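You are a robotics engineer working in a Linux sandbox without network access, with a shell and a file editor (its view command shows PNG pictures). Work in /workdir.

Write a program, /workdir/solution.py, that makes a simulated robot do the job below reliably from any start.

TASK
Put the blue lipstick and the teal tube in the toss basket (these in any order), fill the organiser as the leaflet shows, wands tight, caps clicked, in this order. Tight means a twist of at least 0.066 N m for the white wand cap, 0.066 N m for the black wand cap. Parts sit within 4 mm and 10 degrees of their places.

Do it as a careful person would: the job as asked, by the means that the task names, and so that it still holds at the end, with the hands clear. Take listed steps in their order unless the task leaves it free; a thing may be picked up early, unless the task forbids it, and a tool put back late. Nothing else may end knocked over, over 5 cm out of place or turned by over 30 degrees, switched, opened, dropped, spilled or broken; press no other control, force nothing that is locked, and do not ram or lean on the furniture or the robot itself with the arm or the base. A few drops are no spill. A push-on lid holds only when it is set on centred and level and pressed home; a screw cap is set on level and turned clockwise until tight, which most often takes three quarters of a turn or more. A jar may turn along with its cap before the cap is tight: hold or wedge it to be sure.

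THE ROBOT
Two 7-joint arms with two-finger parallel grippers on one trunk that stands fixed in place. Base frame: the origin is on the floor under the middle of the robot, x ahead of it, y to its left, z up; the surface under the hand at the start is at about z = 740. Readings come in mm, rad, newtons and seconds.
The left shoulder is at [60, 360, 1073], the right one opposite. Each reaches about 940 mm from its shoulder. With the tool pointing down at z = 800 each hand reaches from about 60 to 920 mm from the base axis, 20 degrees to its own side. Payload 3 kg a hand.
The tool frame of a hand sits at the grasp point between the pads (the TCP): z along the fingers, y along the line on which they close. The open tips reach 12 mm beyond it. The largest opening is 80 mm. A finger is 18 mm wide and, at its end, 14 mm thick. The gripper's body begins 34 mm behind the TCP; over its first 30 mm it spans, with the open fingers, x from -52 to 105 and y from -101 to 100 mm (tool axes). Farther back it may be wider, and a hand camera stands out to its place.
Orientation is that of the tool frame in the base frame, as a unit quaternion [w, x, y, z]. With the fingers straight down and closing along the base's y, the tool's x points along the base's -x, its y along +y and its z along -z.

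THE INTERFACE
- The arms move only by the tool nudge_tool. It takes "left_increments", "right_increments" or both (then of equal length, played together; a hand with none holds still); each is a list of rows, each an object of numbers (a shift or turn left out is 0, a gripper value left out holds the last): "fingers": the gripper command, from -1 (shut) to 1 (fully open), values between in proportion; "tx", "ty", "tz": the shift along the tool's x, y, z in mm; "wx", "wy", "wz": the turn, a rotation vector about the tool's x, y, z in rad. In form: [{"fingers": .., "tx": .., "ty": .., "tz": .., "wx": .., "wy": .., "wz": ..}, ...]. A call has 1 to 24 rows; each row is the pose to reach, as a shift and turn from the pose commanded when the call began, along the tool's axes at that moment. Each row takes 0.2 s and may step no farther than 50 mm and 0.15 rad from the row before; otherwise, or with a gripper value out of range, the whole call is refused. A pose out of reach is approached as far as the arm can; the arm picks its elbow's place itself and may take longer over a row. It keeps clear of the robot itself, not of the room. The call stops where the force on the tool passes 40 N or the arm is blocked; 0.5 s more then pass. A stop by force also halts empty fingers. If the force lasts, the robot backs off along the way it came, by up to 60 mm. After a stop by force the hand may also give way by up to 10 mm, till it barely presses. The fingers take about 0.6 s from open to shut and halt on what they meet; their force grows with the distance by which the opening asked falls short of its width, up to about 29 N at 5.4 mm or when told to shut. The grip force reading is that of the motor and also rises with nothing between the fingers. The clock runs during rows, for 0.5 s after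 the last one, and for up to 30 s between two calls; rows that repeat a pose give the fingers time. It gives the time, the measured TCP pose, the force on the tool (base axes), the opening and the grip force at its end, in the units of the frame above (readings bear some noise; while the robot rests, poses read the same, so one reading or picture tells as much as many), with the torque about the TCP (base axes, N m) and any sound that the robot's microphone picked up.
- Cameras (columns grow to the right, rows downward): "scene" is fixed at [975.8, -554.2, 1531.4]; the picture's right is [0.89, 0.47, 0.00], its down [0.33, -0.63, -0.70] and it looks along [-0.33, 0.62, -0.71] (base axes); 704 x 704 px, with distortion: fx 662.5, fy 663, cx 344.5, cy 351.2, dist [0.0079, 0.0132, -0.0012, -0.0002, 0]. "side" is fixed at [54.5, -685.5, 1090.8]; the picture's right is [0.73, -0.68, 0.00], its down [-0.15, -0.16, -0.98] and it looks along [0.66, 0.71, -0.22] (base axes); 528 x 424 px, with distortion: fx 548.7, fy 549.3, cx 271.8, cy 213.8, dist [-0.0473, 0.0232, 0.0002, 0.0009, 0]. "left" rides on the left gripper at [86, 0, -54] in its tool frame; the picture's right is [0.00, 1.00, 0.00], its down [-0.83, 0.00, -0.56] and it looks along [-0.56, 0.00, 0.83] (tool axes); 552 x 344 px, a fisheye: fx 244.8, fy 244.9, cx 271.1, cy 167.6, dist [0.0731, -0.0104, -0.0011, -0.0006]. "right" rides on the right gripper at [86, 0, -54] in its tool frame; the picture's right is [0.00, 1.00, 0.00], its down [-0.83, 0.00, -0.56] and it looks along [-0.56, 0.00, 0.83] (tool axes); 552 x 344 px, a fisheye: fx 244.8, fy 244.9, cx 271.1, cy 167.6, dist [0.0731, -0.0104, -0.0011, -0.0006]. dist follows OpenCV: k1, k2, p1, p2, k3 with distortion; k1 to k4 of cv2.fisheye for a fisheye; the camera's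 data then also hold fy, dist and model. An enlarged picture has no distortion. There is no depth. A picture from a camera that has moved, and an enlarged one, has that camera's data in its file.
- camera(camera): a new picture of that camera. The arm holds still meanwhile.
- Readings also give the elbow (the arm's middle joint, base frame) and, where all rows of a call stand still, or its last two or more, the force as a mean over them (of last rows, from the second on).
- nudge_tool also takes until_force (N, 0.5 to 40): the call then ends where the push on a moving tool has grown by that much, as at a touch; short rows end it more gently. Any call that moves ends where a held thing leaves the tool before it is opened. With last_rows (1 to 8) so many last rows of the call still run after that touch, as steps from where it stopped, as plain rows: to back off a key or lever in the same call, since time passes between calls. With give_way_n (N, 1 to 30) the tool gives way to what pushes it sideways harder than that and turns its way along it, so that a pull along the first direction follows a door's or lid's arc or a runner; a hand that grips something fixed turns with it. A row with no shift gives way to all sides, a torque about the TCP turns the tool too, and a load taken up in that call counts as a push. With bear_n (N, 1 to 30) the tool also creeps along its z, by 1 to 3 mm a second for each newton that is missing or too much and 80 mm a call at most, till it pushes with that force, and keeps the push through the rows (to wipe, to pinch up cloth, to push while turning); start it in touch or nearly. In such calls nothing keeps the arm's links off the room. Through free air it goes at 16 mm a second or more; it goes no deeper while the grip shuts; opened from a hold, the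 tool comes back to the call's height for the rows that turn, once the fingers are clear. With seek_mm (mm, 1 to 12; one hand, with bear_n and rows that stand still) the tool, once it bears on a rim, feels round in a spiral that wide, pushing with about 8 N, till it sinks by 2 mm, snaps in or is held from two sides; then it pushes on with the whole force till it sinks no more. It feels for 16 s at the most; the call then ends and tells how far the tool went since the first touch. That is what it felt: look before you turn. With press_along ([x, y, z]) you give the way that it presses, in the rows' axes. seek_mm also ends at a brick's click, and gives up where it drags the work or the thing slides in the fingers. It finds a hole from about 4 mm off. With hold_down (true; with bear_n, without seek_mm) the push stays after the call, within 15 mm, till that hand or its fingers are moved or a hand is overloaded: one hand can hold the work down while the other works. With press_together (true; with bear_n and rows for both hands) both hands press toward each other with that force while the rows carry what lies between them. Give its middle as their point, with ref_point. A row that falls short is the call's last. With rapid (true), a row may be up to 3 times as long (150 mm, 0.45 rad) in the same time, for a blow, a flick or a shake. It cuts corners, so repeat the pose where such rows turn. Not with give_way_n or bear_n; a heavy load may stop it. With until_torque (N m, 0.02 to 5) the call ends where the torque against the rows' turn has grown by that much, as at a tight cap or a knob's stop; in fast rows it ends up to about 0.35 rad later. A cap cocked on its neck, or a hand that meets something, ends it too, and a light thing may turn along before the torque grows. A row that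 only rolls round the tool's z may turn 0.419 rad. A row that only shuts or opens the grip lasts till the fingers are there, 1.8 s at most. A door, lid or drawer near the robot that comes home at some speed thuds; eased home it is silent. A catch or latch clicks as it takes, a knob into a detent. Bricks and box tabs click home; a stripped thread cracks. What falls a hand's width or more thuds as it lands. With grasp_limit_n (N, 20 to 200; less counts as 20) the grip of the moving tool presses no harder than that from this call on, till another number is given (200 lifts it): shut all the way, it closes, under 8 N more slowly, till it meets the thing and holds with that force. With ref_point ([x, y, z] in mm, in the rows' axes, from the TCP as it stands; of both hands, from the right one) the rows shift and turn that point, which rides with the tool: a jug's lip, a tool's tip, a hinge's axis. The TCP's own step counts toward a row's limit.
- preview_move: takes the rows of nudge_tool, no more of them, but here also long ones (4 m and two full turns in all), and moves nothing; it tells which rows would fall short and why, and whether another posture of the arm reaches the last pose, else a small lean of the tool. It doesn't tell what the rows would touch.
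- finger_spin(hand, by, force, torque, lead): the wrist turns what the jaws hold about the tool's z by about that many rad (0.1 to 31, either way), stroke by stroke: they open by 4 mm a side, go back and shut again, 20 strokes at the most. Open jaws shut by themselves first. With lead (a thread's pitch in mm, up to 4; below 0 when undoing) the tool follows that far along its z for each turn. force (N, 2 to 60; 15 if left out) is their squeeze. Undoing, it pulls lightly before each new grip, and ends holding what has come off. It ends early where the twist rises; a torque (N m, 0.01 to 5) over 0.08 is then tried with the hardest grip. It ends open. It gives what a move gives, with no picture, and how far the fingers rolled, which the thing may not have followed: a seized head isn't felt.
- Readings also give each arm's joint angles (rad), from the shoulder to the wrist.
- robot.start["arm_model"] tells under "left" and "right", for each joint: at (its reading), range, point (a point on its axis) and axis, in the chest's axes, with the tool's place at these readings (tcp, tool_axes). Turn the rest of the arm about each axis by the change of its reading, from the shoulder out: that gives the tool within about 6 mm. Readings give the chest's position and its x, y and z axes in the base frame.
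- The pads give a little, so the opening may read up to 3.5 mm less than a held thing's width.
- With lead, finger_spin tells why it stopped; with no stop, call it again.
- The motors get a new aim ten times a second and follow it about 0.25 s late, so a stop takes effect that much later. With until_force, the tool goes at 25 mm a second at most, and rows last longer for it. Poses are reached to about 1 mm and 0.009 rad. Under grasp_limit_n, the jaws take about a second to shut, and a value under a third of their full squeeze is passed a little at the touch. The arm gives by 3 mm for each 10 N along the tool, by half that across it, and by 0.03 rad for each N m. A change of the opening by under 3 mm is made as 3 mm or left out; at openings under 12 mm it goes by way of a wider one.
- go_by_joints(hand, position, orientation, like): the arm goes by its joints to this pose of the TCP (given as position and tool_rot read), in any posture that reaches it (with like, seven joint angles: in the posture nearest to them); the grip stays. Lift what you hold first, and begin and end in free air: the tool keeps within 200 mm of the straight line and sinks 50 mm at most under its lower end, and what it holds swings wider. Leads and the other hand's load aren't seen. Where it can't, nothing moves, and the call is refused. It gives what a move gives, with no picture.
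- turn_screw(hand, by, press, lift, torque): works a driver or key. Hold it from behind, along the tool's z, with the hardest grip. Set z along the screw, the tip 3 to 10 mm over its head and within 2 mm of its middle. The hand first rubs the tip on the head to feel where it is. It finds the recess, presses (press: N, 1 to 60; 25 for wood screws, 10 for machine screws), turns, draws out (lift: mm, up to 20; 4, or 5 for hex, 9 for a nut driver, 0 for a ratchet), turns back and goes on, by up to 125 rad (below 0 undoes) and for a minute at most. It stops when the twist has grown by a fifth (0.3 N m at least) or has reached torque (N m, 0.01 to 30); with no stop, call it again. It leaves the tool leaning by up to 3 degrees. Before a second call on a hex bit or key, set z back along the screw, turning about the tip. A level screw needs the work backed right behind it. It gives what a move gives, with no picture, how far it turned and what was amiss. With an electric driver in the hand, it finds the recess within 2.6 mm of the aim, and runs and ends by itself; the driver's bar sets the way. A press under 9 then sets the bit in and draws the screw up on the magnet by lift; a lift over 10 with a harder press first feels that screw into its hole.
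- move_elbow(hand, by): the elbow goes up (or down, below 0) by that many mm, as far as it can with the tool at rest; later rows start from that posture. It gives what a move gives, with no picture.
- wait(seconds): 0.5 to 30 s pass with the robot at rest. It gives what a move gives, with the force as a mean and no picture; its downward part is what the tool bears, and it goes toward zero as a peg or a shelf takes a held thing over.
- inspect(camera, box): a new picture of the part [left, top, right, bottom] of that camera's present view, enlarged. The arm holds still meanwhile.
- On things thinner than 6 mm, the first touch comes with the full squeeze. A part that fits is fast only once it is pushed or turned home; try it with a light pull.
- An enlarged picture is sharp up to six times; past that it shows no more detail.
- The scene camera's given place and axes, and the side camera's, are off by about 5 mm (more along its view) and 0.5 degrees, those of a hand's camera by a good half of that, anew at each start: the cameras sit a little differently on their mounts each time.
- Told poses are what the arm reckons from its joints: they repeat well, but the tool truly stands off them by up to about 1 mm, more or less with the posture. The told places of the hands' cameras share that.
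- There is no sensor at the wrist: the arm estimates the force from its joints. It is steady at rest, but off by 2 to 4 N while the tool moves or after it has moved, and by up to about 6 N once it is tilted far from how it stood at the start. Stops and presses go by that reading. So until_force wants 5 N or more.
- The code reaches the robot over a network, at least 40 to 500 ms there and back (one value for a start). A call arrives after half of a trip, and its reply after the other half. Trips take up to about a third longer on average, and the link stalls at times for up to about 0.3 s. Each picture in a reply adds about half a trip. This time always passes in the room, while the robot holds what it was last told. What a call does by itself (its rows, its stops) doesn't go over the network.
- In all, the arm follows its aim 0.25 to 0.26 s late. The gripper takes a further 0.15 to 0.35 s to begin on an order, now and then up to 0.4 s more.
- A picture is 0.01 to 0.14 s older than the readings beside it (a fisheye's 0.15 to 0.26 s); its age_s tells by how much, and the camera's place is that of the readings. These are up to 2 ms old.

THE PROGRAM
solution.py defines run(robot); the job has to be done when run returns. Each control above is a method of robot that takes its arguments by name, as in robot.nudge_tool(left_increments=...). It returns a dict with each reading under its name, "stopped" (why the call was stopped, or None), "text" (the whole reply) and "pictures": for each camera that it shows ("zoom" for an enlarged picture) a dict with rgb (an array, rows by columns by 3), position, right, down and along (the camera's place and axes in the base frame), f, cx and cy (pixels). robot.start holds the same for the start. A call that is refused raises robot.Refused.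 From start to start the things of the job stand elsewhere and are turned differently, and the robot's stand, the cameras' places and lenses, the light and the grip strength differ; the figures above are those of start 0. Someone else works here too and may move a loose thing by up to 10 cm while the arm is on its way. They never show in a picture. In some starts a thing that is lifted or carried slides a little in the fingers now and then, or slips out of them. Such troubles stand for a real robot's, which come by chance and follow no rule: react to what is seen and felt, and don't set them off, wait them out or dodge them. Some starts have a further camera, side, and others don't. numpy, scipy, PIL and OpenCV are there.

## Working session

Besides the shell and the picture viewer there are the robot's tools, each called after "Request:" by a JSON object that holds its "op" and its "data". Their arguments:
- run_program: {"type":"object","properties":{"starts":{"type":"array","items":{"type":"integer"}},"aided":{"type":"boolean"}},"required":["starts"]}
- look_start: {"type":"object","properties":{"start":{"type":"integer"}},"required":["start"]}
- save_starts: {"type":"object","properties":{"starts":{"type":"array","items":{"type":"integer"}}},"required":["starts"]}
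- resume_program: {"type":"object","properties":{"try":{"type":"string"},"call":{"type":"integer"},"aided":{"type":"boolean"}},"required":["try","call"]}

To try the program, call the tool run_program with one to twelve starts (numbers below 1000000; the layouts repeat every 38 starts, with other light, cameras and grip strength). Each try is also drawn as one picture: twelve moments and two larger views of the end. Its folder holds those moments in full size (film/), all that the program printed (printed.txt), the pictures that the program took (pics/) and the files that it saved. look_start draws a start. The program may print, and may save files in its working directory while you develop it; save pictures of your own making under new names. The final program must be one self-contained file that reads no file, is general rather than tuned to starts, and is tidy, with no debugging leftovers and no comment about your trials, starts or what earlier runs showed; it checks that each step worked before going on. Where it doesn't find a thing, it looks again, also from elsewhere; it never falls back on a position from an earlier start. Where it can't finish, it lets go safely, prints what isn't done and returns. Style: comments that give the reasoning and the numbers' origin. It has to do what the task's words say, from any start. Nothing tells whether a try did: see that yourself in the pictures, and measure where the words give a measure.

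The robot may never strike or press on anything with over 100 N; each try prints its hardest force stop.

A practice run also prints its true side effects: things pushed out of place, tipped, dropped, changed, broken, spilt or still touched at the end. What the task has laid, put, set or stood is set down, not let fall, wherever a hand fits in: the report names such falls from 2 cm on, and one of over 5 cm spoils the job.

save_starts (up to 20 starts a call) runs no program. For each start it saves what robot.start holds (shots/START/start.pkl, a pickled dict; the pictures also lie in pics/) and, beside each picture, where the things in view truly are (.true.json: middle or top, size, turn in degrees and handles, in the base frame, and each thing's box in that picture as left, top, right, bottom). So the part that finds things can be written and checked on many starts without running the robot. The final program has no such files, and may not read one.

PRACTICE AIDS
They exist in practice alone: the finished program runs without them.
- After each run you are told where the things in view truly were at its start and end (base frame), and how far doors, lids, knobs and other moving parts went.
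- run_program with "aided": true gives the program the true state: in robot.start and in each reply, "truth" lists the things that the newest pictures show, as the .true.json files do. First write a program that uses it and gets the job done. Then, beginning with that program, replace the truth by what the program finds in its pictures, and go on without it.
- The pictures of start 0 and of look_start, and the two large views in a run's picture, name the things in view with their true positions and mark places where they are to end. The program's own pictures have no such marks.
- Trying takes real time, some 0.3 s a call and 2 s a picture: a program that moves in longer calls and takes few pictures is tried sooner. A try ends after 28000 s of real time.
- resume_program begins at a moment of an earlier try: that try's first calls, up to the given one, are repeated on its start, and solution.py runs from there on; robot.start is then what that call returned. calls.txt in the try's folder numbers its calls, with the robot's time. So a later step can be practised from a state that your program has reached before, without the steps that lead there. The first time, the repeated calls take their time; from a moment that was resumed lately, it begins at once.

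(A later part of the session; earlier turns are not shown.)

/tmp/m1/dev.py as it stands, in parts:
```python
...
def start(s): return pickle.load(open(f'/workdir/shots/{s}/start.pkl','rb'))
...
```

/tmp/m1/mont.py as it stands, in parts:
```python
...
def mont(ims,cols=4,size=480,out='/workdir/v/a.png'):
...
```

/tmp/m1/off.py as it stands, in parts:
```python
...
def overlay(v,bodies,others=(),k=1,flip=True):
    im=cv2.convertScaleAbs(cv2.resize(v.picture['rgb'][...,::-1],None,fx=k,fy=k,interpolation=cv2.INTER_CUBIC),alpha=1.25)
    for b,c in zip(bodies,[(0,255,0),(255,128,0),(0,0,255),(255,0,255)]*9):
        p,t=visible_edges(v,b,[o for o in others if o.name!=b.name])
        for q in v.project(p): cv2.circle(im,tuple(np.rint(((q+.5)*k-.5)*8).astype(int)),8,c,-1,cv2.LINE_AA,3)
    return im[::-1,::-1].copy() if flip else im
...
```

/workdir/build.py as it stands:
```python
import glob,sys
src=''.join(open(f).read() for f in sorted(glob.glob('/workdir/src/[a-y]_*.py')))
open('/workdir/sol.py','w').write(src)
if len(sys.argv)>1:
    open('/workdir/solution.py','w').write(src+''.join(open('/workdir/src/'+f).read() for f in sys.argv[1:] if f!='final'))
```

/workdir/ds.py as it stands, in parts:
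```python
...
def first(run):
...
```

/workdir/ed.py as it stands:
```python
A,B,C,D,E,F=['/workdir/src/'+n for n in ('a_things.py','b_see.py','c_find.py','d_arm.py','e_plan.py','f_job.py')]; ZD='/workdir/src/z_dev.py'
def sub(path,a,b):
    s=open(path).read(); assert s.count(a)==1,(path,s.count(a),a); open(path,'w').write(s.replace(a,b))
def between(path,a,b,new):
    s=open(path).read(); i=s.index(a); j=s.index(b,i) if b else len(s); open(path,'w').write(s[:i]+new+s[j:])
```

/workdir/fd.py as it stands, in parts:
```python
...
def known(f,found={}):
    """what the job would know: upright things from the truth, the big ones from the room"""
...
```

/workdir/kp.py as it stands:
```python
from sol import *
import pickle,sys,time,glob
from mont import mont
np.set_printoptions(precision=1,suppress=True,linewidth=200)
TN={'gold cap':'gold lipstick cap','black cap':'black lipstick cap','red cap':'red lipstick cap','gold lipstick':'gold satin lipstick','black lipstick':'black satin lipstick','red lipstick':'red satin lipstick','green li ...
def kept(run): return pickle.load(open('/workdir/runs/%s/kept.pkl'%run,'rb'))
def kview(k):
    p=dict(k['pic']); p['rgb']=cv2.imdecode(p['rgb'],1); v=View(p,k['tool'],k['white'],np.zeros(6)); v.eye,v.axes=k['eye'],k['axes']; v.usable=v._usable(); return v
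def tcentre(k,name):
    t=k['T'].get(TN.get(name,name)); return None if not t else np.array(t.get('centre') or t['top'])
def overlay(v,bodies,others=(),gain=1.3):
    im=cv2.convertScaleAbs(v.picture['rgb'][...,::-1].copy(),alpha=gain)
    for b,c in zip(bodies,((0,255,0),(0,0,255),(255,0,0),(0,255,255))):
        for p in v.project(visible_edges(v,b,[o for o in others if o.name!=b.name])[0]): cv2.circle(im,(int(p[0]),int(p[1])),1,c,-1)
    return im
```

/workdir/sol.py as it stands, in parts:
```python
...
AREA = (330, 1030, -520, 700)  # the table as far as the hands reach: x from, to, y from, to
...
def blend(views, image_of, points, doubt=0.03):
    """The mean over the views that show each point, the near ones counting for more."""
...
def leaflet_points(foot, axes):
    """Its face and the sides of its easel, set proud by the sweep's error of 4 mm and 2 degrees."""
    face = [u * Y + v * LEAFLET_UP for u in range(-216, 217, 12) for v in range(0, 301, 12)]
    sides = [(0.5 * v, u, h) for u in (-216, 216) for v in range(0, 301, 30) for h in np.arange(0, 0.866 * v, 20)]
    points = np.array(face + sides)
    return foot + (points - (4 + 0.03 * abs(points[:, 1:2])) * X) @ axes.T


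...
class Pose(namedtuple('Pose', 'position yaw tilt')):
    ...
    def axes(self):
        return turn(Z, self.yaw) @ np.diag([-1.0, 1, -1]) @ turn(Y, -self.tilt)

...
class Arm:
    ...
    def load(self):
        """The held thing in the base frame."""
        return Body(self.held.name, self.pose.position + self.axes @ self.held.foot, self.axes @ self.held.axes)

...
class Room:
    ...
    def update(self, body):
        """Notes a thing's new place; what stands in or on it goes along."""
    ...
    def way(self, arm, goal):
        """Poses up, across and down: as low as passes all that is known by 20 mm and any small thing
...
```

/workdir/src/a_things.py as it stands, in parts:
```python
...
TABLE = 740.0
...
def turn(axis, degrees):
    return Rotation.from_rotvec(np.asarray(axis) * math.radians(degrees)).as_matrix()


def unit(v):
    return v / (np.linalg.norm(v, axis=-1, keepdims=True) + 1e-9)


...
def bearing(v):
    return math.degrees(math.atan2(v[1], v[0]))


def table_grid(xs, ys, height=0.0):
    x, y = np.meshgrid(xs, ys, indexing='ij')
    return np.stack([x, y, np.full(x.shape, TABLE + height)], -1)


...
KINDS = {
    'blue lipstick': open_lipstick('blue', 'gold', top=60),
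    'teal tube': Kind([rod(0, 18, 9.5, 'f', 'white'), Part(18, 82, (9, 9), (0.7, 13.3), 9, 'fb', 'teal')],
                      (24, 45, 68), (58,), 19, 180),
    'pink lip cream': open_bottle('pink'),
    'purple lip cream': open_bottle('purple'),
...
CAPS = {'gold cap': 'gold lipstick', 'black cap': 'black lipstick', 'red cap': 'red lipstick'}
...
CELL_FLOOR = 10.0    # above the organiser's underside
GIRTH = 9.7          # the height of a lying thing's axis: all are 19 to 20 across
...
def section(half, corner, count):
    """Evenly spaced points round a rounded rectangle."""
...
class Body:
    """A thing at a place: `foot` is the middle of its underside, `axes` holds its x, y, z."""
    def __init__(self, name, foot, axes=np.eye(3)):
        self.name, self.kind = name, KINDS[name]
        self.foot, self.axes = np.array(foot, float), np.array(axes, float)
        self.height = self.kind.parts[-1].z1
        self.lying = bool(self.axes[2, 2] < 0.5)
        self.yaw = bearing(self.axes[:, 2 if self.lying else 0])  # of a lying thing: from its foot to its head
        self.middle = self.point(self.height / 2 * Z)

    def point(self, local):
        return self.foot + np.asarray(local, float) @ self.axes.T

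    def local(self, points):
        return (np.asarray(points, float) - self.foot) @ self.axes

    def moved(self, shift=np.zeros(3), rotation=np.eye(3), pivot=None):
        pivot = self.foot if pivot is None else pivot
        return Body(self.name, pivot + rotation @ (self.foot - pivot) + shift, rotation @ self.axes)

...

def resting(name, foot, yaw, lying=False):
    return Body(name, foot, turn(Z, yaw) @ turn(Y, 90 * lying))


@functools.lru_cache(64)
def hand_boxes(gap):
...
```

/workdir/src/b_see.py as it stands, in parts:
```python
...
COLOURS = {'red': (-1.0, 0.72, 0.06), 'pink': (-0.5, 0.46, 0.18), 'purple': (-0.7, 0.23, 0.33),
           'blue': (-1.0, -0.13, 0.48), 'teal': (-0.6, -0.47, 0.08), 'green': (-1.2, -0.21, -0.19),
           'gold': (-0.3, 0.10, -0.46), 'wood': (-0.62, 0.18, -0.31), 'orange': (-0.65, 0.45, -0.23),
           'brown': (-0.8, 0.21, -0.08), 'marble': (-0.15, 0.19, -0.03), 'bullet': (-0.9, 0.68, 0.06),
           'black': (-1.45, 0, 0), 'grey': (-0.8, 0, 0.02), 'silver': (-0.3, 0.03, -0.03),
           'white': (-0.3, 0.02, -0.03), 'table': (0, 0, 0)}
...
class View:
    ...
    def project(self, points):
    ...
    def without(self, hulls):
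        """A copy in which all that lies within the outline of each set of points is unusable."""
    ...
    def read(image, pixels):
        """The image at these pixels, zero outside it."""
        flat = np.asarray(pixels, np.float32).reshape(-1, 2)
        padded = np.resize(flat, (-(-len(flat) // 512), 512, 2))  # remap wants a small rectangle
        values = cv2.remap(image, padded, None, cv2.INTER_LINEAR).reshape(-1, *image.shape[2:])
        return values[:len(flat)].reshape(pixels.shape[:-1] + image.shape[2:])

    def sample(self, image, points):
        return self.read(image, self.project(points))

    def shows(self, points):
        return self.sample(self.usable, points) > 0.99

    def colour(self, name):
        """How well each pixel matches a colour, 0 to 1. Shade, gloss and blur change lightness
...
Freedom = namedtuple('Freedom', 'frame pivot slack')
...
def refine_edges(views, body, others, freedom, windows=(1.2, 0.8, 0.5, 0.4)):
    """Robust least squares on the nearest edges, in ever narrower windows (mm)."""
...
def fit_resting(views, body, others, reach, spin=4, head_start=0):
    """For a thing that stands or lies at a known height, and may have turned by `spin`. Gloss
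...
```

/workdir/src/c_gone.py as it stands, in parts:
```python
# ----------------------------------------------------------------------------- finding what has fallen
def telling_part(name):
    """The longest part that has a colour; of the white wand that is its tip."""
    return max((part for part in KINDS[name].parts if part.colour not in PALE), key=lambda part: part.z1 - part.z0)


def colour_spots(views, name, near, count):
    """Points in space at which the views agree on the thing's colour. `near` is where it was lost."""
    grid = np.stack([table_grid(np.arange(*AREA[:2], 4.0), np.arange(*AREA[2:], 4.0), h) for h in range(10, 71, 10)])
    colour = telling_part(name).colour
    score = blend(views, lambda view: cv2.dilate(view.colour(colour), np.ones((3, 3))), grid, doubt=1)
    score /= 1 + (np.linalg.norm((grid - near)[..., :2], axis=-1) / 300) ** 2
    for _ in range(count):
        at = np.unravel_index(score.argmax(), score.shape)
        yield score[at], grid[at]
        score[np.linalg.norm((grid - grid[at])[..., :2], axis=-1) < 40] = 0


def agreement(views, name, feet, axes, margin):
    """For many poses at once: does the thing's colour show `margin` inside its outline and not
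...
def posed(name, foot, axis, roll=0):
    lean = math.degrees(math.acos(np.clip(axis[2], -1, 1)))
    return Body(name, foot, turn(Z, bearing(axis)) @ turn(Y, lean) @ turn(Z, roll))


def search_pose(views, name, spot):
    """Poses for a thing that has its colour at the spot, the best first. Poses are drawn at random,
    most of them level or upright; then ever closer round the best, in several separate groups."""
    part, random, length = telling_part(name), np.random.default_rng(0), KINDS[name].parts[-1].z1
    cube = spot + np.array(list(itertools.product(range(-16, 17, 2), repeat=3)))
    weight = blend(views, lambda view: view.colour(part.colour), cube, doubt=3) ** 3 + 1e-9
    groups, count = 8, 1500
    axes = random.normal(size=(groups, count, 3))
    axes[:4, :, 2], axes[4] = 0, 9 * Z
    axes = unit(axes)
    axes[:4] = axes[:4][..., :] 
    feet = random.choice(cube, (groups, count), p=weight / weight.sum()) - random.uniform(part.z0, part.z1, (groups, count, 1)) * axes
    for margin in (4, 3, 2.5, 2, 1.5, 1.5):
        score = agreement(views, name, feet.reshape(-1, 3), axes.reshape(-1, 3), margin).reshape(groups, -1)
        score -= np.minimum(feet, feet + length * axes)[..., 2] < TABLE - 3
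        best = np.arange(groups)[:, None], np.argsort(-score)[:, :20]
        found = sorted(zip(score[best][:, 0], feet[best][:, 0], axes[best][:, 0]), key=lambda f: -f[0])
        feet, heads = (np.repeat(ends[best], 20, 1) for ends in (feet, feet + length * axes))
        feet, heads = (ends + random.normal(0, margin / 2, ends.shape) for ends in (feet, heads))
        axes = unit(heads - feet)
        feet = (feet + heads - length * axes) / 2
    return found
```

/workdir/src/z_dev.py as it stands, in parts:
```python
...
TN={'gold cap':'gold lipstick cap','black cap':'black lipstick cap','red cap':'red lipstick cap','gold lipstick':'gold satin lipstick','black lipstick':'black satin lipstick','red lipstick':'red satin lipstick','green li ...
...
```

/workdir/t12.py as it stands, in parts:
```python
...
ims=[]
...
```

```bash
cd /workdir && cat >> src/c_gone.py <<'E'


def fit_freely(views, body, others):
    """Refines all six freedoms, but the roll of a round thing."""
    freedom = Freedom(body.axes, body.middle, (5, 5, 5, 8, 8, 15 if body.kind.period else 0.001))
    return refine_edges(views, body, others, freedom, (2, 1.4, 1, 0.7, 0.5))


def fit_anyhow(views, masked, name, spot, others):
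    """The best fit of a thing that has its colour at the spot, however it stands, lies or leans."""
    kind, fits = KINDS[name], []
    for _, foot, axis in search_pose(masked, name, spot)[:4]:
        rolls = range(0, kind.period or 1, 30 if abs(axis[2]) > 0.2 else 90)
        fits.append(max((fit_freely(views, posed(name, foot, axis, roll), others) for roll in rolls), key=lambda fit: fit.quality))
    scores = agreement(masked, name, np.array([f.body.foot for f in fits]), np.array([f.body.axes[:, 2] for f in fits]), 1.5)
    return sorted((fit._replace(matches=score) for fit, score in zip(fits, scores)), key=lambda fit: -fit.quality - fit.matches)
E
cat > t40.py <<'E'
from fd import *
F=pickle.load(open('falls.pkl','rb')); found={}; ims=[]; out={}
sel=[int(a) for a in sys.argv[2:]]; part=sys.argv[1]
for i,f in enumerate(F):
    c=tcentre(f,f['name']); n=f['name']
    if c is None or not f['close'] or sel and i not in sel or part in'01' and (i<45)!=(part=='0'): continue
    t=f['T'][TN.get(n,n)]
    K=known(f,found); sheet=leaflet_points(*f['leaflet']); t0=time.time(); H=[b.skin for m,b in K.items() if m not in('organiser','basket')]+[sheet]
    V=[kview(k).without(H) for k in f['survey']]
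    S=[p for s,p in colour_spots(V,n,c,6) if np.linalg.norm(p-c)<50] or [c]
    C=[kview(k) for k in f['close']]
    R=fit_anyhow(C,[v.without(H) for v in C],n,S[0],list(K.values())); b=R[0].body
    if t['tilt']>5: found[f['run'],n]=b
    lean=math.degrees(math.acos(b.axes[2,2])); err=np.linalg.norm(b.middle-c); out[i]=b.foot,b.axes
    print(i,n,'tilt',t['tilt'],'lean %.0f err %.1f q %.2f a %.2f'%(lean,err,R[0].quality,R[0].matches),'BAD' if err>3.5 or abs(lean-t['tilt'])>6 else '',['%.2f %.2f'%r[1:] for r in R[1:] if np.linalg.norm(r.body.foot-b.foot)>5][:1],'%.0fs'%(time.time()-t0),flush=True)
    if sel: ims+=[overlay(v,[b],K.values()) for v in C]
pickle.dump(out,open('found%s.pkl'%part,'wb'))
if ims: mont(ims,8 if len(ims)>16 else 4,230 if len(ims)>16 else 400)
E
export OMP_NUM_THREADS=1; python build.py && (python t40.py 0 > o1.txt 2>&1 & python t40.py 1 > o2.txt 2>&1; wait); cat o1.txt o2.txt
```

```text
0 blue lipstick tilt 90 lean 93 err 1.9 q 0.00 a 0.51  [] 1s
1 teal tube tilt 0 lean 0 err 0.7 q 0.67 a 0.45  ['0.25 0.49'] 4s
2 pink lip cream tilt 0 lean 0 err 0.7 q 0.76 a 0.46  [] 5s
3 purple lip cream tilt 0 lean 0 err 0.9 q 0.76 a 0.30  ['0.40 0.31'] 5s
5 black lipstick tilt 40 lean 15 err 15.6 q 0.37 a 0.31 BAD ['0.39 0.24'] 2s
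6 red lipstick tilt 90 lean 91 err 0.7 q 0.79 a 0.90  [] 2s
7 green lipstick tilt 90 lean 88 err 0.6 q 0.85 a 0.90  ['0.80 0.95'] 2s
8 gold cap tilt 0 lean 0 err 0.9 q 0.91 a 0.33  ['0.45 0.28'] 2s
9 black cap tilt 89 lean 88 err 0.7 q 0.78 a 1.19  ['0.76 1.19'] 2s
10 red cap tilt 0 lean 0 err 0.2 q 0.85 a 0.63  ['0.88 0.59'] 2s
11 blue lipstick tilt 90 lean 92 err 1.1 q 0.78 a 0.78  [] 2s
12 pink lip cream tilt 90 lean 95 err 2.7 q 0.58 a 0.69  [] 2s
13 orange lip cream tilt 0 lean 0 err 0.6 q 0.85 a 0.36  [] 4s
14 purple lip cream tilt 90 lean 90 err 2.0 q 0.61 a 0.63  [] 2s
15 white wand cap tilt 90 lean 90 err 45.1 q 0.20 a 0.11 BAD ['0.18 0.12'] 4s
17 gold lipstick tilt 25 lean 26 err 0.8 q 0.90 a 0.44  ['0.49 0.17'] 2s
18 black lipstick tilt 0 lean 0 err 1.2 q 0.88 a 0.38  [] 2s
19 red lipstick tilt 0 lean 0 err 1.2 q 0.88 a 0.51  ['0.44 0.28'] 2s
20 green lipstick tilt 0 lean 0 err 0.7 q 0.90 a 0.37  ['0.86 0.35'] 2s
21 gold cap tilt 90 lean 88 err 1.2 q 0.89 a 0.97  [] 1s
22 black cap tilt 0 lean 9 err 3.1 q 0.58 a 0.39 BAD ['0.42 0.35'] 2s
23 red cap tilt 0 lean 0 err 0.4 q 0.93 a 0.55  ['0.92 0.54'] 2s
24 blue lipstick tilt 90 lean 91 err 2.0 q 0.00 a 0.46  [] 1s
25 teal tube tilt 0 lean 4 err 4.1 q 0.63 a 0.18 BAD ['0.37 0.33'] 6s
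26 orange lip cream tilt 0 lean 0 err 0.4 q 0.82 a 0.27  [] 4s
27 purple lip cream tilt 0 lean 0 err 0.7 q 0.78 a 0.53  [] 5s
28 brown lip cream tilt 0 lean 1 err 1.0 q 0.79 a 0.28  ['0.70 0.30'] 4s
30 gold lipstick tilt 0 lean 0 err 1.4 q 0.90 a 0.45  [] 2s
31 black lipstick tilt 90 lean 91 err 0.9 q 0.83 a 0.92  [] 2s
32 gold cap tilt 0 lean 1 err 0.9 q 0.88 a 0.33  ['0.38 0.25'] 2s
33 black cap tilt 0 lean 1 err 0.6 q 0.89 a 1.04  [] 1s
34 red cap tilt 0 lean 0 err 1.0 q 0.95 a 0.70  ['0.95 0.67'] 1s
35 blue lipstick tilt 0 lean 2 err 2.1 q 0.88 a 0.59  [] 2s
36 teal tube tilt 0 lean 0 err 0.9 q 0.68 a 0.39  ['0.22 0.35'] 4s
37 orange lip cream tilt 36 lean 35 err 1.8 q 0.71 a 0.30  ['0.40 0.32'] 3s
38 purple lip cream tilt 0 lean 4 err 2.3 q 0.71 a 0.39  ['0.51 0.31'] 5s
39 white wand cap tilt 0 lean 1 err 20.9 q 0.29 a 0.08 BAD ['0.28 0.07'] 5s
41 black lipstick tilt 62 lean 62 err 0.9 q 0.83 a 0.97  ['0.48 0.71'] 2s
42 green lipstick tilt 0 lean 0 err 0.4 q 0.94 a 0.41  [] 2s
43 gold cap tilt 0 lean 0 err 0.3 q 0.92 a 0.26  ['0.35 0.28'] 2s
44 black cap tilt 0 lean 3 err 1.4 q 0.87 a 0.40  ['0.45 0.48'] 2s
45 red cap tilt 0 lean 0 err 0.9 q 0.89 a 0.55  ['0.91 0.51'] 2s
46 blue lipstick tilt 0 lean 3 err 2.2 q 0.86 a 0.41  ['0.86 0.31'] 2s
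47 teal tube tilt 0 lean 7 err 13.7 q 0.46 a 0.22 BAD ['0.37 0.24'] 5s
48 pink lip cream tilt 0 lean 0 err 1.2 q 0.72 a 0.54  [] 4s
49 orange lip cream tilt 0 lean 0 err 0.6 q 0.84 a 0.48  [] 4s
50 purple lip cream tilt 90 lean 89 err 0.5 q 0.67 a 0.56  [] 2s
51 brown lip cream tilt 90 lean 91 err 1.2 q 0.61 a 0.43  [] 2s
52 white wand cap tilt 0 lean 6 err 38.0 q 0.20 a 0.04 BAD ['0.21 0.02'] 4s
54 red lipstick tilt 0 lean 0 err 4.0 q 0.66 a 0.47 BAD ['0.51 0.32'] 2s
55 gold cap tilt 0 lean 0 err 0.5 q 0.90 a 0.25  ['0.37 0.26'] 2s
56 black cap tilt 0 lean 0 err 1.0 q 0.89 a 0.25  ['0.37 0.29'] 2s
57 red cap tilt 89 lean 89 err 0.8 q 0.87 a 0.27  ['0.41 0.31'] 2s
58 blue lipstick tilt 0 lean 3 err 2.6 q 0.88 a 0.45  ['0.92 0.25'] 2s
59 teal tube tilt 98 lean 97 err 0.7 q 0.66 a 0.40  [] 3s
60 pink lip cream tilt 90 lean 90 err 1.4 q 0.63 a 0.67  [] 2s
61 brown lip cream tilt 0 lean 86 err 43.2 q 0.20 a 0.22 BAD ['0.25 0.10'] 2s
62 white wand cap tilt 90 lean 90 err 0.6 q 0.56 a 0.33  [] 2s
63 black wand cap tilt 0 lean 1 err 1.2 q 0.84 a 0.20  ['0.54 0.22'] 4s
64 black lipstick tilt 0 lean 0 err 0.3 q 0.91 a 0.33  ['0.64 0.31'] 2s
65 red lipstick tilt 0 lean 0 err 6.1 q 0.67 a 0.41 BAD ['0.35 0.26'] 2s
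66 green lipstick tilt 0 lean 1 err 0.8 q 0.93 a 0.23  ['0.86 0.22'] 2s
67 gold cap tilt 0 lean 0 err 1.2 q 0.90 a 0.30  ['0.37 0.14'] 2s
68 black cap tilt 0 lean 180 err 1.4 q 0.86 a 0.71 BAD ['0.83 0.72'] 1s
69 red cap tilt 0 lean 0 err 1.0 q 0.91 a 0.76  ['0.91 0.73'] 1s
70 teal tube tilt 0 lean 0 err 1.2 q 0.70 a 0.47  ['0.28 0.39'] 5s
71 pink lip cream tilt 0 lean 0 err 0.9 q 0.79 a 0.52  [] 5s
72 purple lip cream tilt 0 lean 1 err 0.8 q 0.69 a 0.53  [] 4s
73 white wand cap tilt 90 lean 90 err 1.3 q 0.67 a 0.40  [] 2s
74 black wand cap tilt 90 lean 90 err 0.6 q 0.63 a 0.62  [] 2s
75 gold lipstick tilt 90 lean 90 err 0.9 q 0.81 a 0.74  [] 2s
76 black lipstick tilt 0 lean 0 err 0.3 q 0.86 a 0.66  [] 2s
77 red lipstick tilt 90 lean 91 err 0.9 q 0.72 a 0.81  [] 2s
78 green lipstick tilt 0 lean 0 err 0.9 q 0.94 a 0.43  ['0.71 0.44'] 2s
79 gold cap tilt 0 lean 0 err 0.4 q 0.87 a 0.68  ['0.86 0.68'] 2s
80 black cap tilt 0 lean 178 err 1.2 q 0.83 a 0.38 BAD ['0.55 0.41'] 2s
81 red cap tilt 0 lean 179 err 0.8 q 0.93 a 0.62 BAD ['0.58 0.61'] 2s
82 blue lipstick tilt 90 lean 90 err 1.7 q 0.73 a 0.54  [] 2s
83 teal tube tilt 98 lean 97 err 1.4 q 0.53 a 0.39  [] 2s
84 pink lip cream tilt 0 lean 4 err 1.2 q 0.67 a 0.34  ['0.38 0.31'] 7s
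85 orange lip cream tilt 0 lean 0 err 1.2 q 0.82 a 0.34  [] 3s
86 brown lip cream tilt 0 lean 2 err 3.0 q 0.60 a 0.26  ['0.28 0.25'] 3s
87 white wand cap tilt 90 lean 89 err 1.4 q 0.47 a 0.34  [] 2s
89 gold lipstick tilt 0 lean 0 err 1.2 q 0.86 a 0.49  [] 2s
90 red lipstick tilt 0 lean 1 err 1.6 q 0.83 a 0.50  ['0.41 0.28'] 2s
91 gold cap tilt 0 lean 1 err 1.5 q 0.83 a 0.30  ['0.44 0.35'] 2s
92 black cap tilt 0 lean 19 err 6.9 q 0.59 a 0.34 BAD ['0.51 0.34'] 2s
```

```bash
cd /workdir && python - <<'E'
from ed import *
G='/workdir/src/c_gone.py'
between(G,"def fit_freely(",None,'''def settled(body):
    """The thing as it would be if it stood, or lay, squarely on the nearest floor."""
    if body.lean < 25:
        floor = min(FLOORS, key=lambda z: abs(z - body.foot[2]))
        return resting(body.name, (*body.middle[:2], floor), bearing(body.axes[:, 0]))
    floor = min(FLOORS[::2], key=lambda z: abs(z + GIRTH - body.middle[2]))
    level = resting(body.name, (0, 0, floor), bearing(body.axes[:, 2]), lying=True)
    return level.moved((body.middle - level.middle) * (1, 1, 0))


def flipped(body):
    return body.moved(rotation=turn(body.axes[:, 1], 180), pivot=body.middle)


def headward(views, body):
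    """Above zero if a cap or the sealed lipstick, whose outlines are the same either way round,
    has its ends the right way. A cap's bore is darker than the rim round it. The lipstick has its
    seam and its print on the side of its foot, which makes that half rougher."""
    total, ring = 0.0, np.c_[section((1, 1), 1, 32), np.zeros(32)]
    for view in views:
        sight = unit(body.local(view.eye) - body.height / 2 * Z)
        if body.name in CAPS:
            end = body.point(np.multiply.outer((3, 5, 8.2, 8.7, 9.2), ring) + body.height * (sight[2] > 0) * Z)
            light, shown = view.sample(view.light, end), view.shows(end).all(0)
            if shown.mean() > 0.4:
                total -= sight[2] * (np.median((light[2:].max(0) - light[:2].mean(0))[shown]) - 0.25)
        else:
            side = body.point(9.9 * ring[ring @ unit(sight * (1, 1, 0)) > 0.5, None] + np.outer(np.arange(12, 64.1, 0.5), Z))
            light, shown = view.sample(view.light, side), view.shows(side)
            rough = np.minimum(abs(light[:, :-4] + light[:, 4:] - 2 * light[:, 2:-2]), 0.3) * (shown & shown[:, ::-1])[:, 2:-2]
            total += 10 * (rough - rough[:, ::-1])[:, :rough.shape[1] // 2 - 8].mean()
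    return total


def fit_anyhow(views, name, spot, guesses, others, sheet):
    """The best fit of a thing that has its colour at the spot, however it stands, lies or leans.
    Resting squarely is likelier than leaning, so those poses and the guesses get a head start."""
    clear = [view.without(hulls(others, sheet)) for view in views]
    others = [body for body in others if body.name != 'basket']  # it is hollow
    period, leaning = KINDS[name].period, []
    for foot, axis in search_pose(clear, name, spot)[:4]:
        bodies = [posed(name, foot, axis, roll) for roll in range(0, period or 1, 30)]
        free = [Freedom(body.axes, body.middle, (5, 5, 5, 8, 8, 15 if period else 0.001)) for body in bodies]
        leaning.append(max((refine_edges(views, body, others, freedom, (2, 1.4, 1, 0.7, 0.5))
                            for body, freedom in zip(bodies, free)), key=lambda fit: fit.quality))
    square = [fit_resting(views, body, others, 3, 180 * (body.lean < 1) + 4) for body in guesses + [settled(fit.body) for fit in leaning]]
    fits = square + leaning
    scores = agreement(clear, name, np.array([fit.body.foot for fit in fits]), np.array([fit.body.axes[:, 2] for fit in fits]), 1.5)
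    best = fits[np.argmax([fit.quality + score / 2 + 0.1 * (i < len(square)) for i, (fit, score) in enumerate(zip(fits, scores))])]
    if len(best.body.kind.parts) == 1:
        best = best._replace(matches=headward(clear, best.body))
        if best.matches < -0.3 * best.body.axes[2, 2]:
            best = best._replace(body=flipped(best.body))
    return best
''')
sub(G,"def colour_spots(",'''def hulls(bodies, sheet):
    """What may be masked in a search: all that is known but those that a thing can lie in or on."""
    return [body.skin for body in bodies if body.name not in ('organiser', 'basket')] + [sheet]


def colour_spots(''')
sub(G,"    axes[:4] = axes[:4][..., :] \n","")
sub(G,"found = sorted(zip(score[best][:, 0], feet[best][:, 0], axes[best][:, 0]), key=lambda f: -f[0])","found = [(feet[best][i, 0], axes[best][i, 0]) for i in np.argsort(-score.max(1))]")
sub(G,"def telling_part(","FLOORS = TABLE, TABLE + CELL_FLOOR, TABLE + 30  # the table, a cell, the organiser's top\n\n\ndef telling_part(")
sub(A,"        self.lying = bool(self.axes[2, 2] < 0.5)\n","        self.lean = math.degrees(math.acos(np.clip(self.axes[2, 2], -1, 1)))\n        self.lying = 12 < self.lean < 168\n")
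between(A,"def resting(","@functools.lru_cache",'''def resting(name, place, yaw, lying=False):
    """Standing or lying on a floor, with its foot over that place on it. The tube lies on its
    cap's shoulder and its flat tail, which has it droop by 7.8 degrees."""
    if not lying:
        return Body(name, place, turn(Z, yaw))
    droop = 7.8 * (name == 'teal tube')
    return Body(name, place + (GIRTH + 18 * math.sin(math.radians(droop))) * Z, turn(Z, yaw) @ turn(Y, 90 + droop))


''')
E
python - <<'E'
import re
s=open('/workdir/t40.py').read()
s=s.replace("R=fit_anyhow(C,[v.without(H) for v in C],n,S[0],list(K.values())); b=R[0].body","R=fit_anyhow(C,n,S[0],[],list(K.values()),sheet); b=R.body")
s=s[:s.index("    print(i,n")]+"""    bad=err>3.5 or abs(lean-t['tilt'])>6
    print(i,n[:9],'t%d l%.0f e%.1f q%.2f'%(t['tilt'],lean,err,R.quality),'h%.2f'%R.matches if isinstance(R.matches,float) else '','BAD' if bad else '','%.0fs'%(time.time()-t0),end=' | ',flush=True)
"""+s[s.index("    if sel: ims"):]
open('/workdir/t40.py','w').write(s)
E
export OMP_NUM_THREADS=1; python build.py && (python t40.py 0 > o1.txt 2>&1 & python t40.py 1 > o2.txt 2>&1; wait); cat o1.txt o2.txt
```

```text
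0 blue lips t90 l90 e0.7 q0.72   3s | 1 teal tube t0 l0 e0.3 q0.60   6s | 2 pink lip  t0 l0 e0.6 q0.70   9s | 3 purple li t0 l0 e0.7 q0.72   10s | 5 black lip t40 l90 e27.0 q0.39  BAD 4s | 6 red lipst t90 l90 e0.7 q0.71   3s | 7 green lip t90 l90 e0.8 q0.77   2s | 8 gold cap t0 l31 e15.0 q0.43 h0.13 BAD 3s | 9 black cap t89 l90 e0.4 q0.74 h0.34  2s | 10 red cap t0 l0 e0.2 q0.79 h0.50  2s | 11 blue lips t90 l90 e1.2 q0.71   3s | 12 pink lip  t90 l90 e1.2 q0.61   7s | 13 orange li t0 l0 e0.7 q0.80   7s | 14 purple li t90 l90 e1.6 q0.53   6s | 15 white wan t90 l90 e39.8 q0.21  BAD 8s | 17 gold lips t25 l26 e0.8 q0.89   4s | 18 black lip t0 l0 e0.3 q0.85   4s | 19 red lipst t0 l0 e1.2 q0.84   4s | 20 green lip t0 l0 e0.7 q0.88   3s | 21 gold cap t90 l90 e0.9 q0.78 h0.63  2s | 22 black cap t0 l0 e0.3 q0.87 h0.20  3s | 23 red cap t0 l0 e0.4 q0.90 h0.17  3s | 24 blue lips t90 l89 e0.9 q0.65   3s | 25 teal tube t0 l2 e3.3 q0.47   7s | 26 orange li t0 l0 e0.4 q0.78   8s | 27 purple li t0 l0 e0.6 q0.71   11s | 28 brown lip t0 l1 e1.0 q0.79   8s | 30 gold lips t0 l0 e1.1 q0.86   4s | 31 black lip t90 l90 e0.7 q0.77   4s | 32 gold cap t0 l1 e0.9 q0.88 h0.63  4s | 33 black cap t0 l0 e0.7 q0.87 h-0.10  2s | 34 red cap t0 l0 e1.0 q0.92 h0.67  2s | 35 blue lips t0 l0 e1.0 q0.90   3s | 36 teal tube t0 l0 e0.9 q0.64   7s | 37 orange li t36 l35 e1.8 q0.71   5s | 38 purple li t0 l0 e0.1 q0.65   10s | 39 white wan t0 l0 e18.0 q0.25  BAD 10s | 41 black lip t62 l62 e0.9 q0.83   4s | 42 green lip t0 l0 e0.2 q0.91   3s | 43 gold cap t0 l0 e0.3 q0.91 h0.12  3s | 44 black cap t0 l3 e1.4 q0.87 h-0.04  2s | 45 red cap t0 l0 e0.7 q0.86 h0.30  2s | 46 blue lips t0 l0 e1.3 q0.85   3s | 47 teal tube t0 l0 e8.1 q0.38  BAD 7s | 48 pink lip  t0 l0 e1.3 q0.66   9s | 49 orange li t0 l0 e0.5 q0.79   7s | 50 purple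 li t90 l90 e1.0 q0.57   7s | 51 brown lip t90 l90 e1.3 q0.53   4s | 52 white wan t0 l0 e19.4 q0.17  BAD 9s | 54 red lipst t0 l0 e1.0 q0.82   3s | 55 gold cap t0 l0 e0.5 q0.90 h0.35  3s | 56 black cap t0 l0 e1.0 q0.89 h-0.22  3s | 57 red cap t89 l90 e0.8 q0.82 h0.18  4s | 58 blue lips t0 l0 e1.3 q0.89   2s | 59 teal tube t98 l98 e0.9 q0.61   7s | 60 pink lip  t90 l90 e1.5 q0.56   6s | 61 brown lip t0 l90 e36.3 q0.24  BAD 5s | 62 white wan t90 l90 e1.0 q0.51   7s | 63 black wan t0 l1 e1.2 q0.84   9s | 64 black lip t0 l0 e0.3 q0.87   3s | 65 red lipst t0 l0 e0.6 q0.83   5s | 66 green lip t0 l0 e0.9 q0.89   3s | 67 gold cap t0 l0 e1.2 q0.90 h0.09  3s | 68 black cap t0 l180 e0.5 q0.78 h-1.16 BAD 2s | 69 red cap t0 l0 e1.0 q0.88 h0.39  2s | 70 teal tube t0 l0 e0.2 q0.63   7s | 71 pink lip  t0 l0 e0.9 q0.73   10s | Traceback (most recent call last):
  File "/workdir/t40.py", line 14, in <module>
    lean=math.degrees(math.acos(b.axes[2,2])); err=np.linalg.norm(b.middle-c); out[i]=b.foot,b.axes
                      ~~~~~~~~~^^^^^^^^^^^^^
ValueError: math domain error
```

```bash
cd /workdir && sed -i 's/lean=math.degrees(math.acos(b.axes\[2,2\]))/lean=b.lean/; s/isinstance(R.matches,float)/not isinstance(R.matches,list)/' t40.py && cat > t41.py <<'E'
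from fd import *
F=pickle.load(open('falls.pkl','rb')); ims=[]
for i in map(int,sys.argv[1:]):
    f=F[i]; c=tcentre(f,f['name']); top=c+22*Z*(f['T'][TN[f['name']]]['tilt']<5)
    for k in f['close']+f['low'][:5]:
        v=kview(k); im=np.clip((v.light+2.8)*100,0,255).astype(np.uint8); p=v.project(top).astype(int); h=int(v.picture['f']/np.linalg.norm(c-v.eye)*(15 if top[2]>c[2] else 28))
        im=cv2.getRectSubPix(im,(2*h,2*h),tuple(map(float,p))); im=cv2.cvtColor(cv2.resize(im,(150,150),interpolation=cv2.INTER_AREA),cv2.COLOR_GRAY2BGR); cv2.putText(im,str(i)+k['tag'][0],(5,15),0,.5,(0,0,255),1); ims.append(im)
    while len(ims)%9: ims.append(ims[0]*0)
mont(ims,9,150)
E
python t41.py 9 33 44 68 80 92
```

```text
(no output)
```

View /workdir/v/a.png

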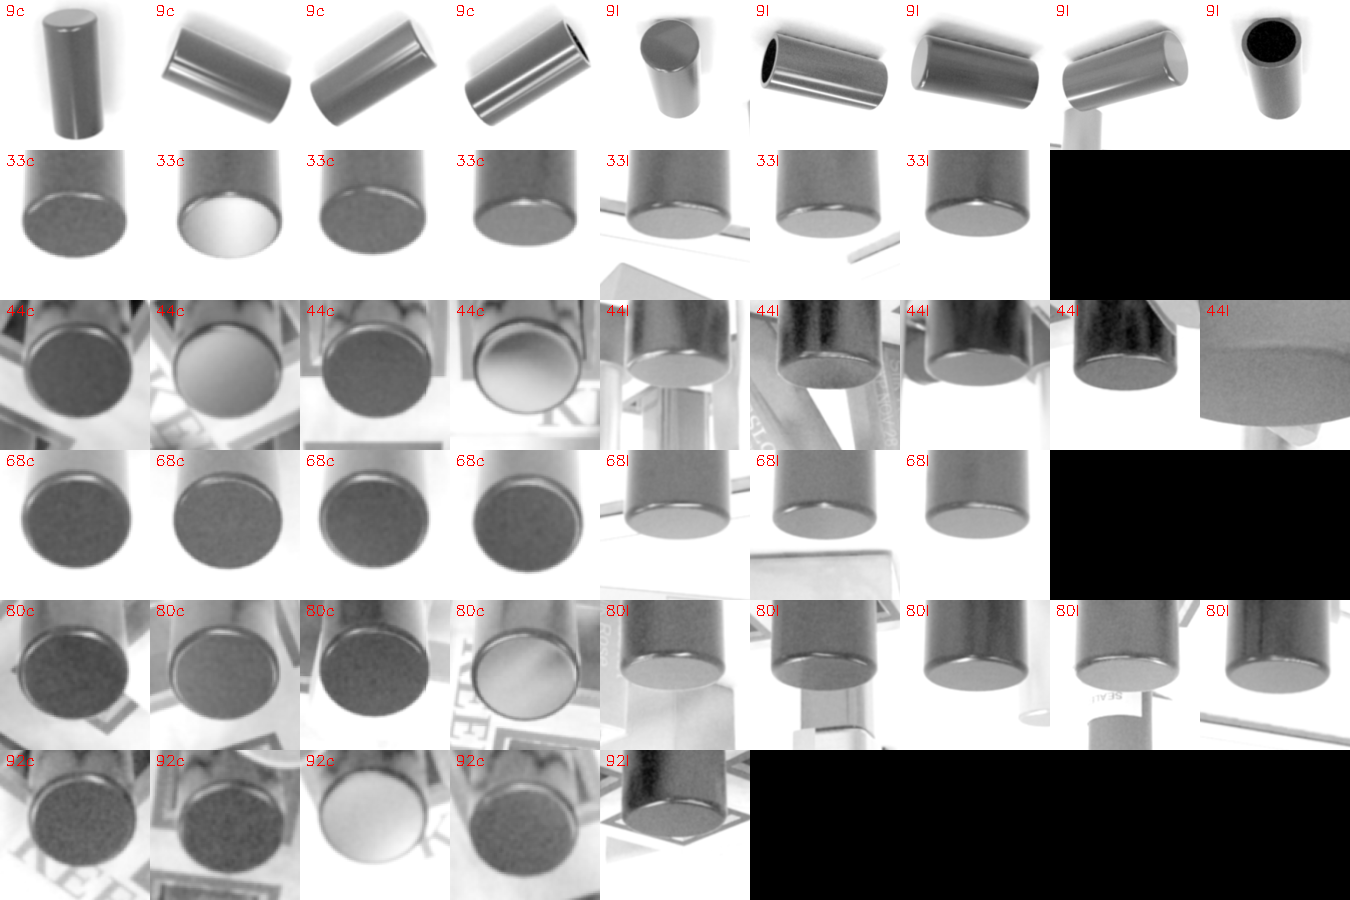

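```bash
cd /workdir && cat > t42.py <<'E'
from fd import *
F=pickle.load(open('falls.pkl','rb')); P=pickle.load(open('found0.pkl','rb')); ring=np.c_[section((1, 1), 1, 32), np.zeros(32)]
for i,f in enumerate(F):
    n=f['name']
    if n not in CAPS or not f['close']: continue
    t=f['T'][TN[n]]; K=known(f); H=hulls(K.values(),leaflet_points(*f['leaflet']))
    if t['tilt']<5: b=resting(n,(*t['centre'][:2],t['foot_top_z'][0]),0)
    elif i in P: b=Body(n,*P[i])
    else: b=fit_anyhow([kview(k) for k in f['close']],n,np.array(t['centre']),[],list(K.values()),H[-1]).body
    o=[]
    for k in f['close']+f['low']*(t['tilt']>5):
        v=kview(k).without(H); s=unit(b.local(v.eye)-22*Z); top=44*(s[2]>0)*Z; s=unit(b.local(v.eye)-top)
        end=b.point(np.multiply.outer((2,4,6),ring)+top); side=b.point(9.9*ring[ring@unit(s*(1,1,0))>.5,None]+np.outer(np.arange(4,41,2),Z))
        e,w=v.sample(v.light,end)[v.shows(end)],v.sample(v.light,side)[v.shows(side)]
        if len(e)>30: o.append('%.2f:%.1f/%.1f'%(s[2],np.median(e),np.median(w) if len(w) else 0))
    print(i,n[:5],t['tilt'],*o)
E
python t42.py
```

```text
8 gold  0 0.82:-0.4/-0.9 0.83:-0.3/-0.7 0.83:-0.3/-1.1
9 black 89 0.32:-1.0/-1.7 0.08:-0.4/-1.6 0.12:-0.5/-1.5 -0.13:-2.2/-1.6 0.86:-1.6/-1.0 -0.27:-2.7/-1.6 0.28:-0.8/-1.8 0.38:-0.9/-1.5 -0.85:-2.8/-1.3
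10 red c 0 0.88:-0.9/-0.8 0.88:-0.6/-0.8 0.88:-0.9/-0.7 0.88:-0.6/-0.8
21 gold  90 -0.05:-0.7/-0.4 -0.31:-1.8/-0.4 0.14:-0.4/-0.5 -0.16:-1.5/-0.4 -0.20:-1.8/-0.4 0.61:-0.4/-0.5 -0.84:-1.4/-0.4 0.77:-0.4/-0.3
22 black 0 0.83:-1.1/-1.2 0.84:-1.9/-1.6 0.83:-0.6/-1.3
23 red c 0 0.83:-1.0/-0.9 0.84:-0.8/-1.2 0.84:-0.9/-0.8 0.83:-0.8/-0.8
32 gold  0 0.79:0.2/-0.5 0.79:-0.7/-0.5 0.78:0.5/-0.3 0.79:-0.4/-0.5
33 black 0 0.64:-1.7/-1.5 0.64:-0.5/-1.6 0.64:-1.6/-1.6 0.46:-1.4/-1.7
34 red c 0 0.87:-0.9/-0.9 0.87:-0.8/-0.9 0.87:-0.5/-0.8 0.87:-0.3/-0.9
43 gold  0 0.54:-0.3/-0.7 0.55:-0.4/-0.5 0.54:-0.6/-0.8
44 black 0 0.87:-1.9/-1.6 0.87:-1.3/-1.5 0.87:-1.8/-1.6 0.87:-0.9/-1.5
45 red c 0 0.88:-1.1/-0.8 0.88:-0.6/-0.9 0.88:-0.7/-0.9
55 gold  0 0.54:-0.4/-0.3 0.55:-0.0/-0.3 0.54:-0.3/-0.6
56 black 0 0.55:-1.5/-1.3 0.55:-1.1/-1.0 0.54:-1.5/0.0
57 red c 89 0.27:-0.9/-1.2 0.31:-0.9/-1.2 -0.09:-0.8/-1.2 -0.83:-2.5/-1.0 0.74:-1.2/-1.6
67 gold  0 0.55:-0.3/-0.4 0.54:-0.4/-0.2 0.33:-0.1/-0.3
68 black 0 0.88:-1.9/-1.0 0.88:-1.7/-1.1 0.88:-1.8/-1.0 0.88:-1.8/-1.0
69 red c 0 0.88:-1.1/-0.9 0.88:-0.8/-0.8 0.88:-0.9/-0.9 0.88:-0.6/-0.8
79 gold  0 0.89:-0.7/-0.4 0.88:-0.5/-0.5 0.88:-0.0/-0.4 0.88:0.5/-0.5
80 black 0 0.84:-2.0/-1.3 0.84:-1.7/-1.3 0.84:-1.9/-1.6 0.84:-0.8/-1.3
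81 red c 0 0.88:-0.9/-0.9 0.88:-0.6/-0.8 0.88:-0.8/-1.1 0.88:-0.6/-0.9
91 gold  0 0.81:-0.5/-0.4 0.81:-0.7/-0.6 0.81:0.2/-0.5 0.81:-0.5/-0.3
92 black 0 0.86:-1.8/-1.5 0.87:-1.9/-1.5 0.87:-0.7/-1.7 0.87:-1.7/-1.4
```

```bash
cd /workdir && python - <<'E'
from ed import *
G='/workdir/src/c_gone.py'
between(G,"def headward(","def fit_anyhow(",'''def headward(views, body):
    """Above zero if a cap or the sealed lipstick, whose outlines are the same either way round,
    has its ends the right way. A cap's bore is darker than its colour by 1.1 or more, its top by
    0.55 at most. The lipstick's seam and print make the half at its foot the rougher one."""
    total, ring = 0.0, np.c_[section((1, 1), 1, 32), np.zeros(32)]
    for view in views:
        sight = unit(body.local(view.eye) - body.height / 2 * Z)
        if body.name in CAPS:
            end = body.point(np.multiply.outer((2, 4, 6), ring) + body.height * (sight[2] > 0) * Z)
            light = view.sample(view.light, end)[view.shows(end)] - COLOURS[body.kind.parts[0].colour][0]
            if len(light) > 30 and abs(sight[2]) > 0.2:
                total += sight[2] * np.clip(np.median(light) + 0.85, -0.5, 0.5)
        else:
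            side = body.point(9.9 * ring[ring @ unit(sight * (1, 1, 0)) > 0.5, None] + np.outer(np.arange(12, 64.1, 0.5), Z))
            light, shown = view.sample(view.light, side), view.shows(side)
            rough = np.minimum(abs(light[:, :-4] + light[:, 4:] - 2 * light[:, 2:-2]), 0.3) * (shown & shown[:, ::-1])[:, 2:-2]
            total += 10 * (rough - rough[:, ::-1])[:, :rough.shape[1] // 2 - 8].mean()
    return total


''')
between(G,"def colour_spots(","def agreement(",'''def colour_spots(views, earlier, name, near):
    """Points in space at which the views agree on the thing's colour, and the earlier ones did
    not, the best first. `near` is where it was lost."""
    grid = np.stack([table_grid(np.arange(*AREA[:2], 4.0), np.arange(*AREA[2:], 4.0), h) for h in range(10, 71, 10)])

    def image(view):
        return cv2.dilate(view.colour(telling_part(name).colour), np.ones((3, 3)))

    score = blend(views, image, grid, doubt=1) - 0.8 * blend(earlier, image, grid, doubt=1)
    score /= 1 + (np.linalg.norm((grid - near)[..., :2], axis=-1) / 300) ** 2
    while score.max() > 0.05:
        spot = grid[np.unravel_index(score.argmax(), score.shape)]
        yield spot, score.max()
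        score[np.linalg.norm((grid - spot)[..., :2], axis=-1) < 40] = 0


''')
E
cat > t39.py <<'E'
from fd import *
import ds
F=pickle.load(open('falls.pkl','rb')); ranks=[]; E={}; P=pickle.load(open('found0.pkl','rb')); P.update(pickle.load(open('found1.pkl','rb')))
found={}
for i,f in enumerate(F):
    c=tcentre(f,f['name'])
    if c is None or not f['close']: continue
    K=known(f,found); sheet=leaflet_points(*f['leaflet']); t0=time.time()
    if i in P and np.linalg.norm(Body(f['name'],*P[i]).middle-c)<4: found[f['run'],f['name']]=Body(f['name'],*P[i])
    if sys.argv[1:] and str(i) not in sys.argv[1:]: continue
    if f['run'] not in E: v,B,l=ds.first(f['run']); E={f['run']:[x.without(hulls(B.values(),sheet)) for x in v]}
    V=[kview(k).without(hulls(K.values(),sheet)) for k in f['survey']]
    S=list(itertools.islice(colour_spots(V,E[f['run']],f['name'],c+np.random.default_rng(i).normal(0,60,3)),4)); d=[np.linalg.norm(p-c) for p,s in S]
    r=[j for j in range(len(S)) if d[j]<50]; r=r[0] if r else -1; ranks.append(r)
    if r or 'wand' in f['name']: print(i,f['name'],f['T'][TN.get(f['name'],f['name'])]['tilt'],c,'rank',r,['%.2f %s'%(s,p.astype(int)) for p,s in S[:3]],'%.1fs'%(time.time()-t0))
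print(np.bincount(np.array(ranks)+1))
E
export OMP_NUM_THREADS=1; python build.py && (python t40.py 0 > o1.txt 2>&1 & python t40.py 1 > o2.txt 2>&1; wait); cat o1.txt o2.txt | tr '|' '\n' | grep "BAD\| h" | tr '\n' '|'; python t39.py
```

```text
15 white wand cap 90 [667. 185. 749.] rank -1 ['0.56 [674 124 790]', '0.23 [662  84 790]', '0.11 [714 508 810]'] 0.8s
18 black lipstick 0 [680.  59. 784.] rank -1 ['0.48 [818 -56 760]', '0.40 [850 -32 750]', '0.31 [ 582 -216  790]'] 0.8s
28 brown lip cream 0 [593. 115. 799.] rank 1 ['0.45 [590  -4 810]', '0.44 [582 120 790]', '0.43 [598  52 800]'] 0.8s
39 white wand cap 0 [714. -55. 795.] rank -1 ['0.45 [618 128 800]', '0.17 [634  88 760]', '0.14 [634  24 790]'] 0.8s
52 white wand cap 0 [791. -87. 795.] rank -1 ['0.09 [ 742 -136  810]', '0.07 [658 544 810]', '0.06 [ 490 -516  810]'] 0.8s
56 black cap 0 [651.  40. 805.] rank 1 ['0.59 [642 -32 780]', '0.45 [654  28 810]', '0.27 [ 570 -212  810]'] 0.9s
61 brown lip cream 0 [740. 131. 799.] rank 1 ['0.43 [662  76 750]', '0.41 [726  88 810]', '0.38 [698 120 790]'] 0.8s
62 white wand cap 90 [709.  15. 749.] rank 0 ['0.22 [742  32 750]', '0.15 [710   8 810]', '0.13 [ 458 -488  810]'] 0.8s
63 black wand cap 0 [ 720. -100.  795.] rank 0 ['0.34 [ 734 -108  810]', '0.16 [738 -68 800]', '0.15 [ 610 -264  780]'] 0.8s
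64 black lipstick 0 [668.  77. 784.] rank -1 ['0.28 [ 626 -200  800]', '0.28 [ 594 -164  790]', '0.24 [ 622 -252  790]'] 0.8s
73 white wand cap 90 [671. 179. 779.] rank 0 ['0.37 [670 216 780]', '0.12 [658 628 810]', '0.08 [678 584 800]'] 0.8s
74 black wand cap 90 [ 473. -145.  749.] rank 0 ['0.69 [ 510 -152  750]', '0.35 [ 470 -148  760]', '0.22 [ 810 -204  810]'] 0.8s
87 white wand cap 90 [498. 167. 749.] rank 0 ['0.33 [470 144 750]', '0.17 [450 108 810]', '0.07 [714 -64 790]'] 0.8s
[ 5 79  3]
```

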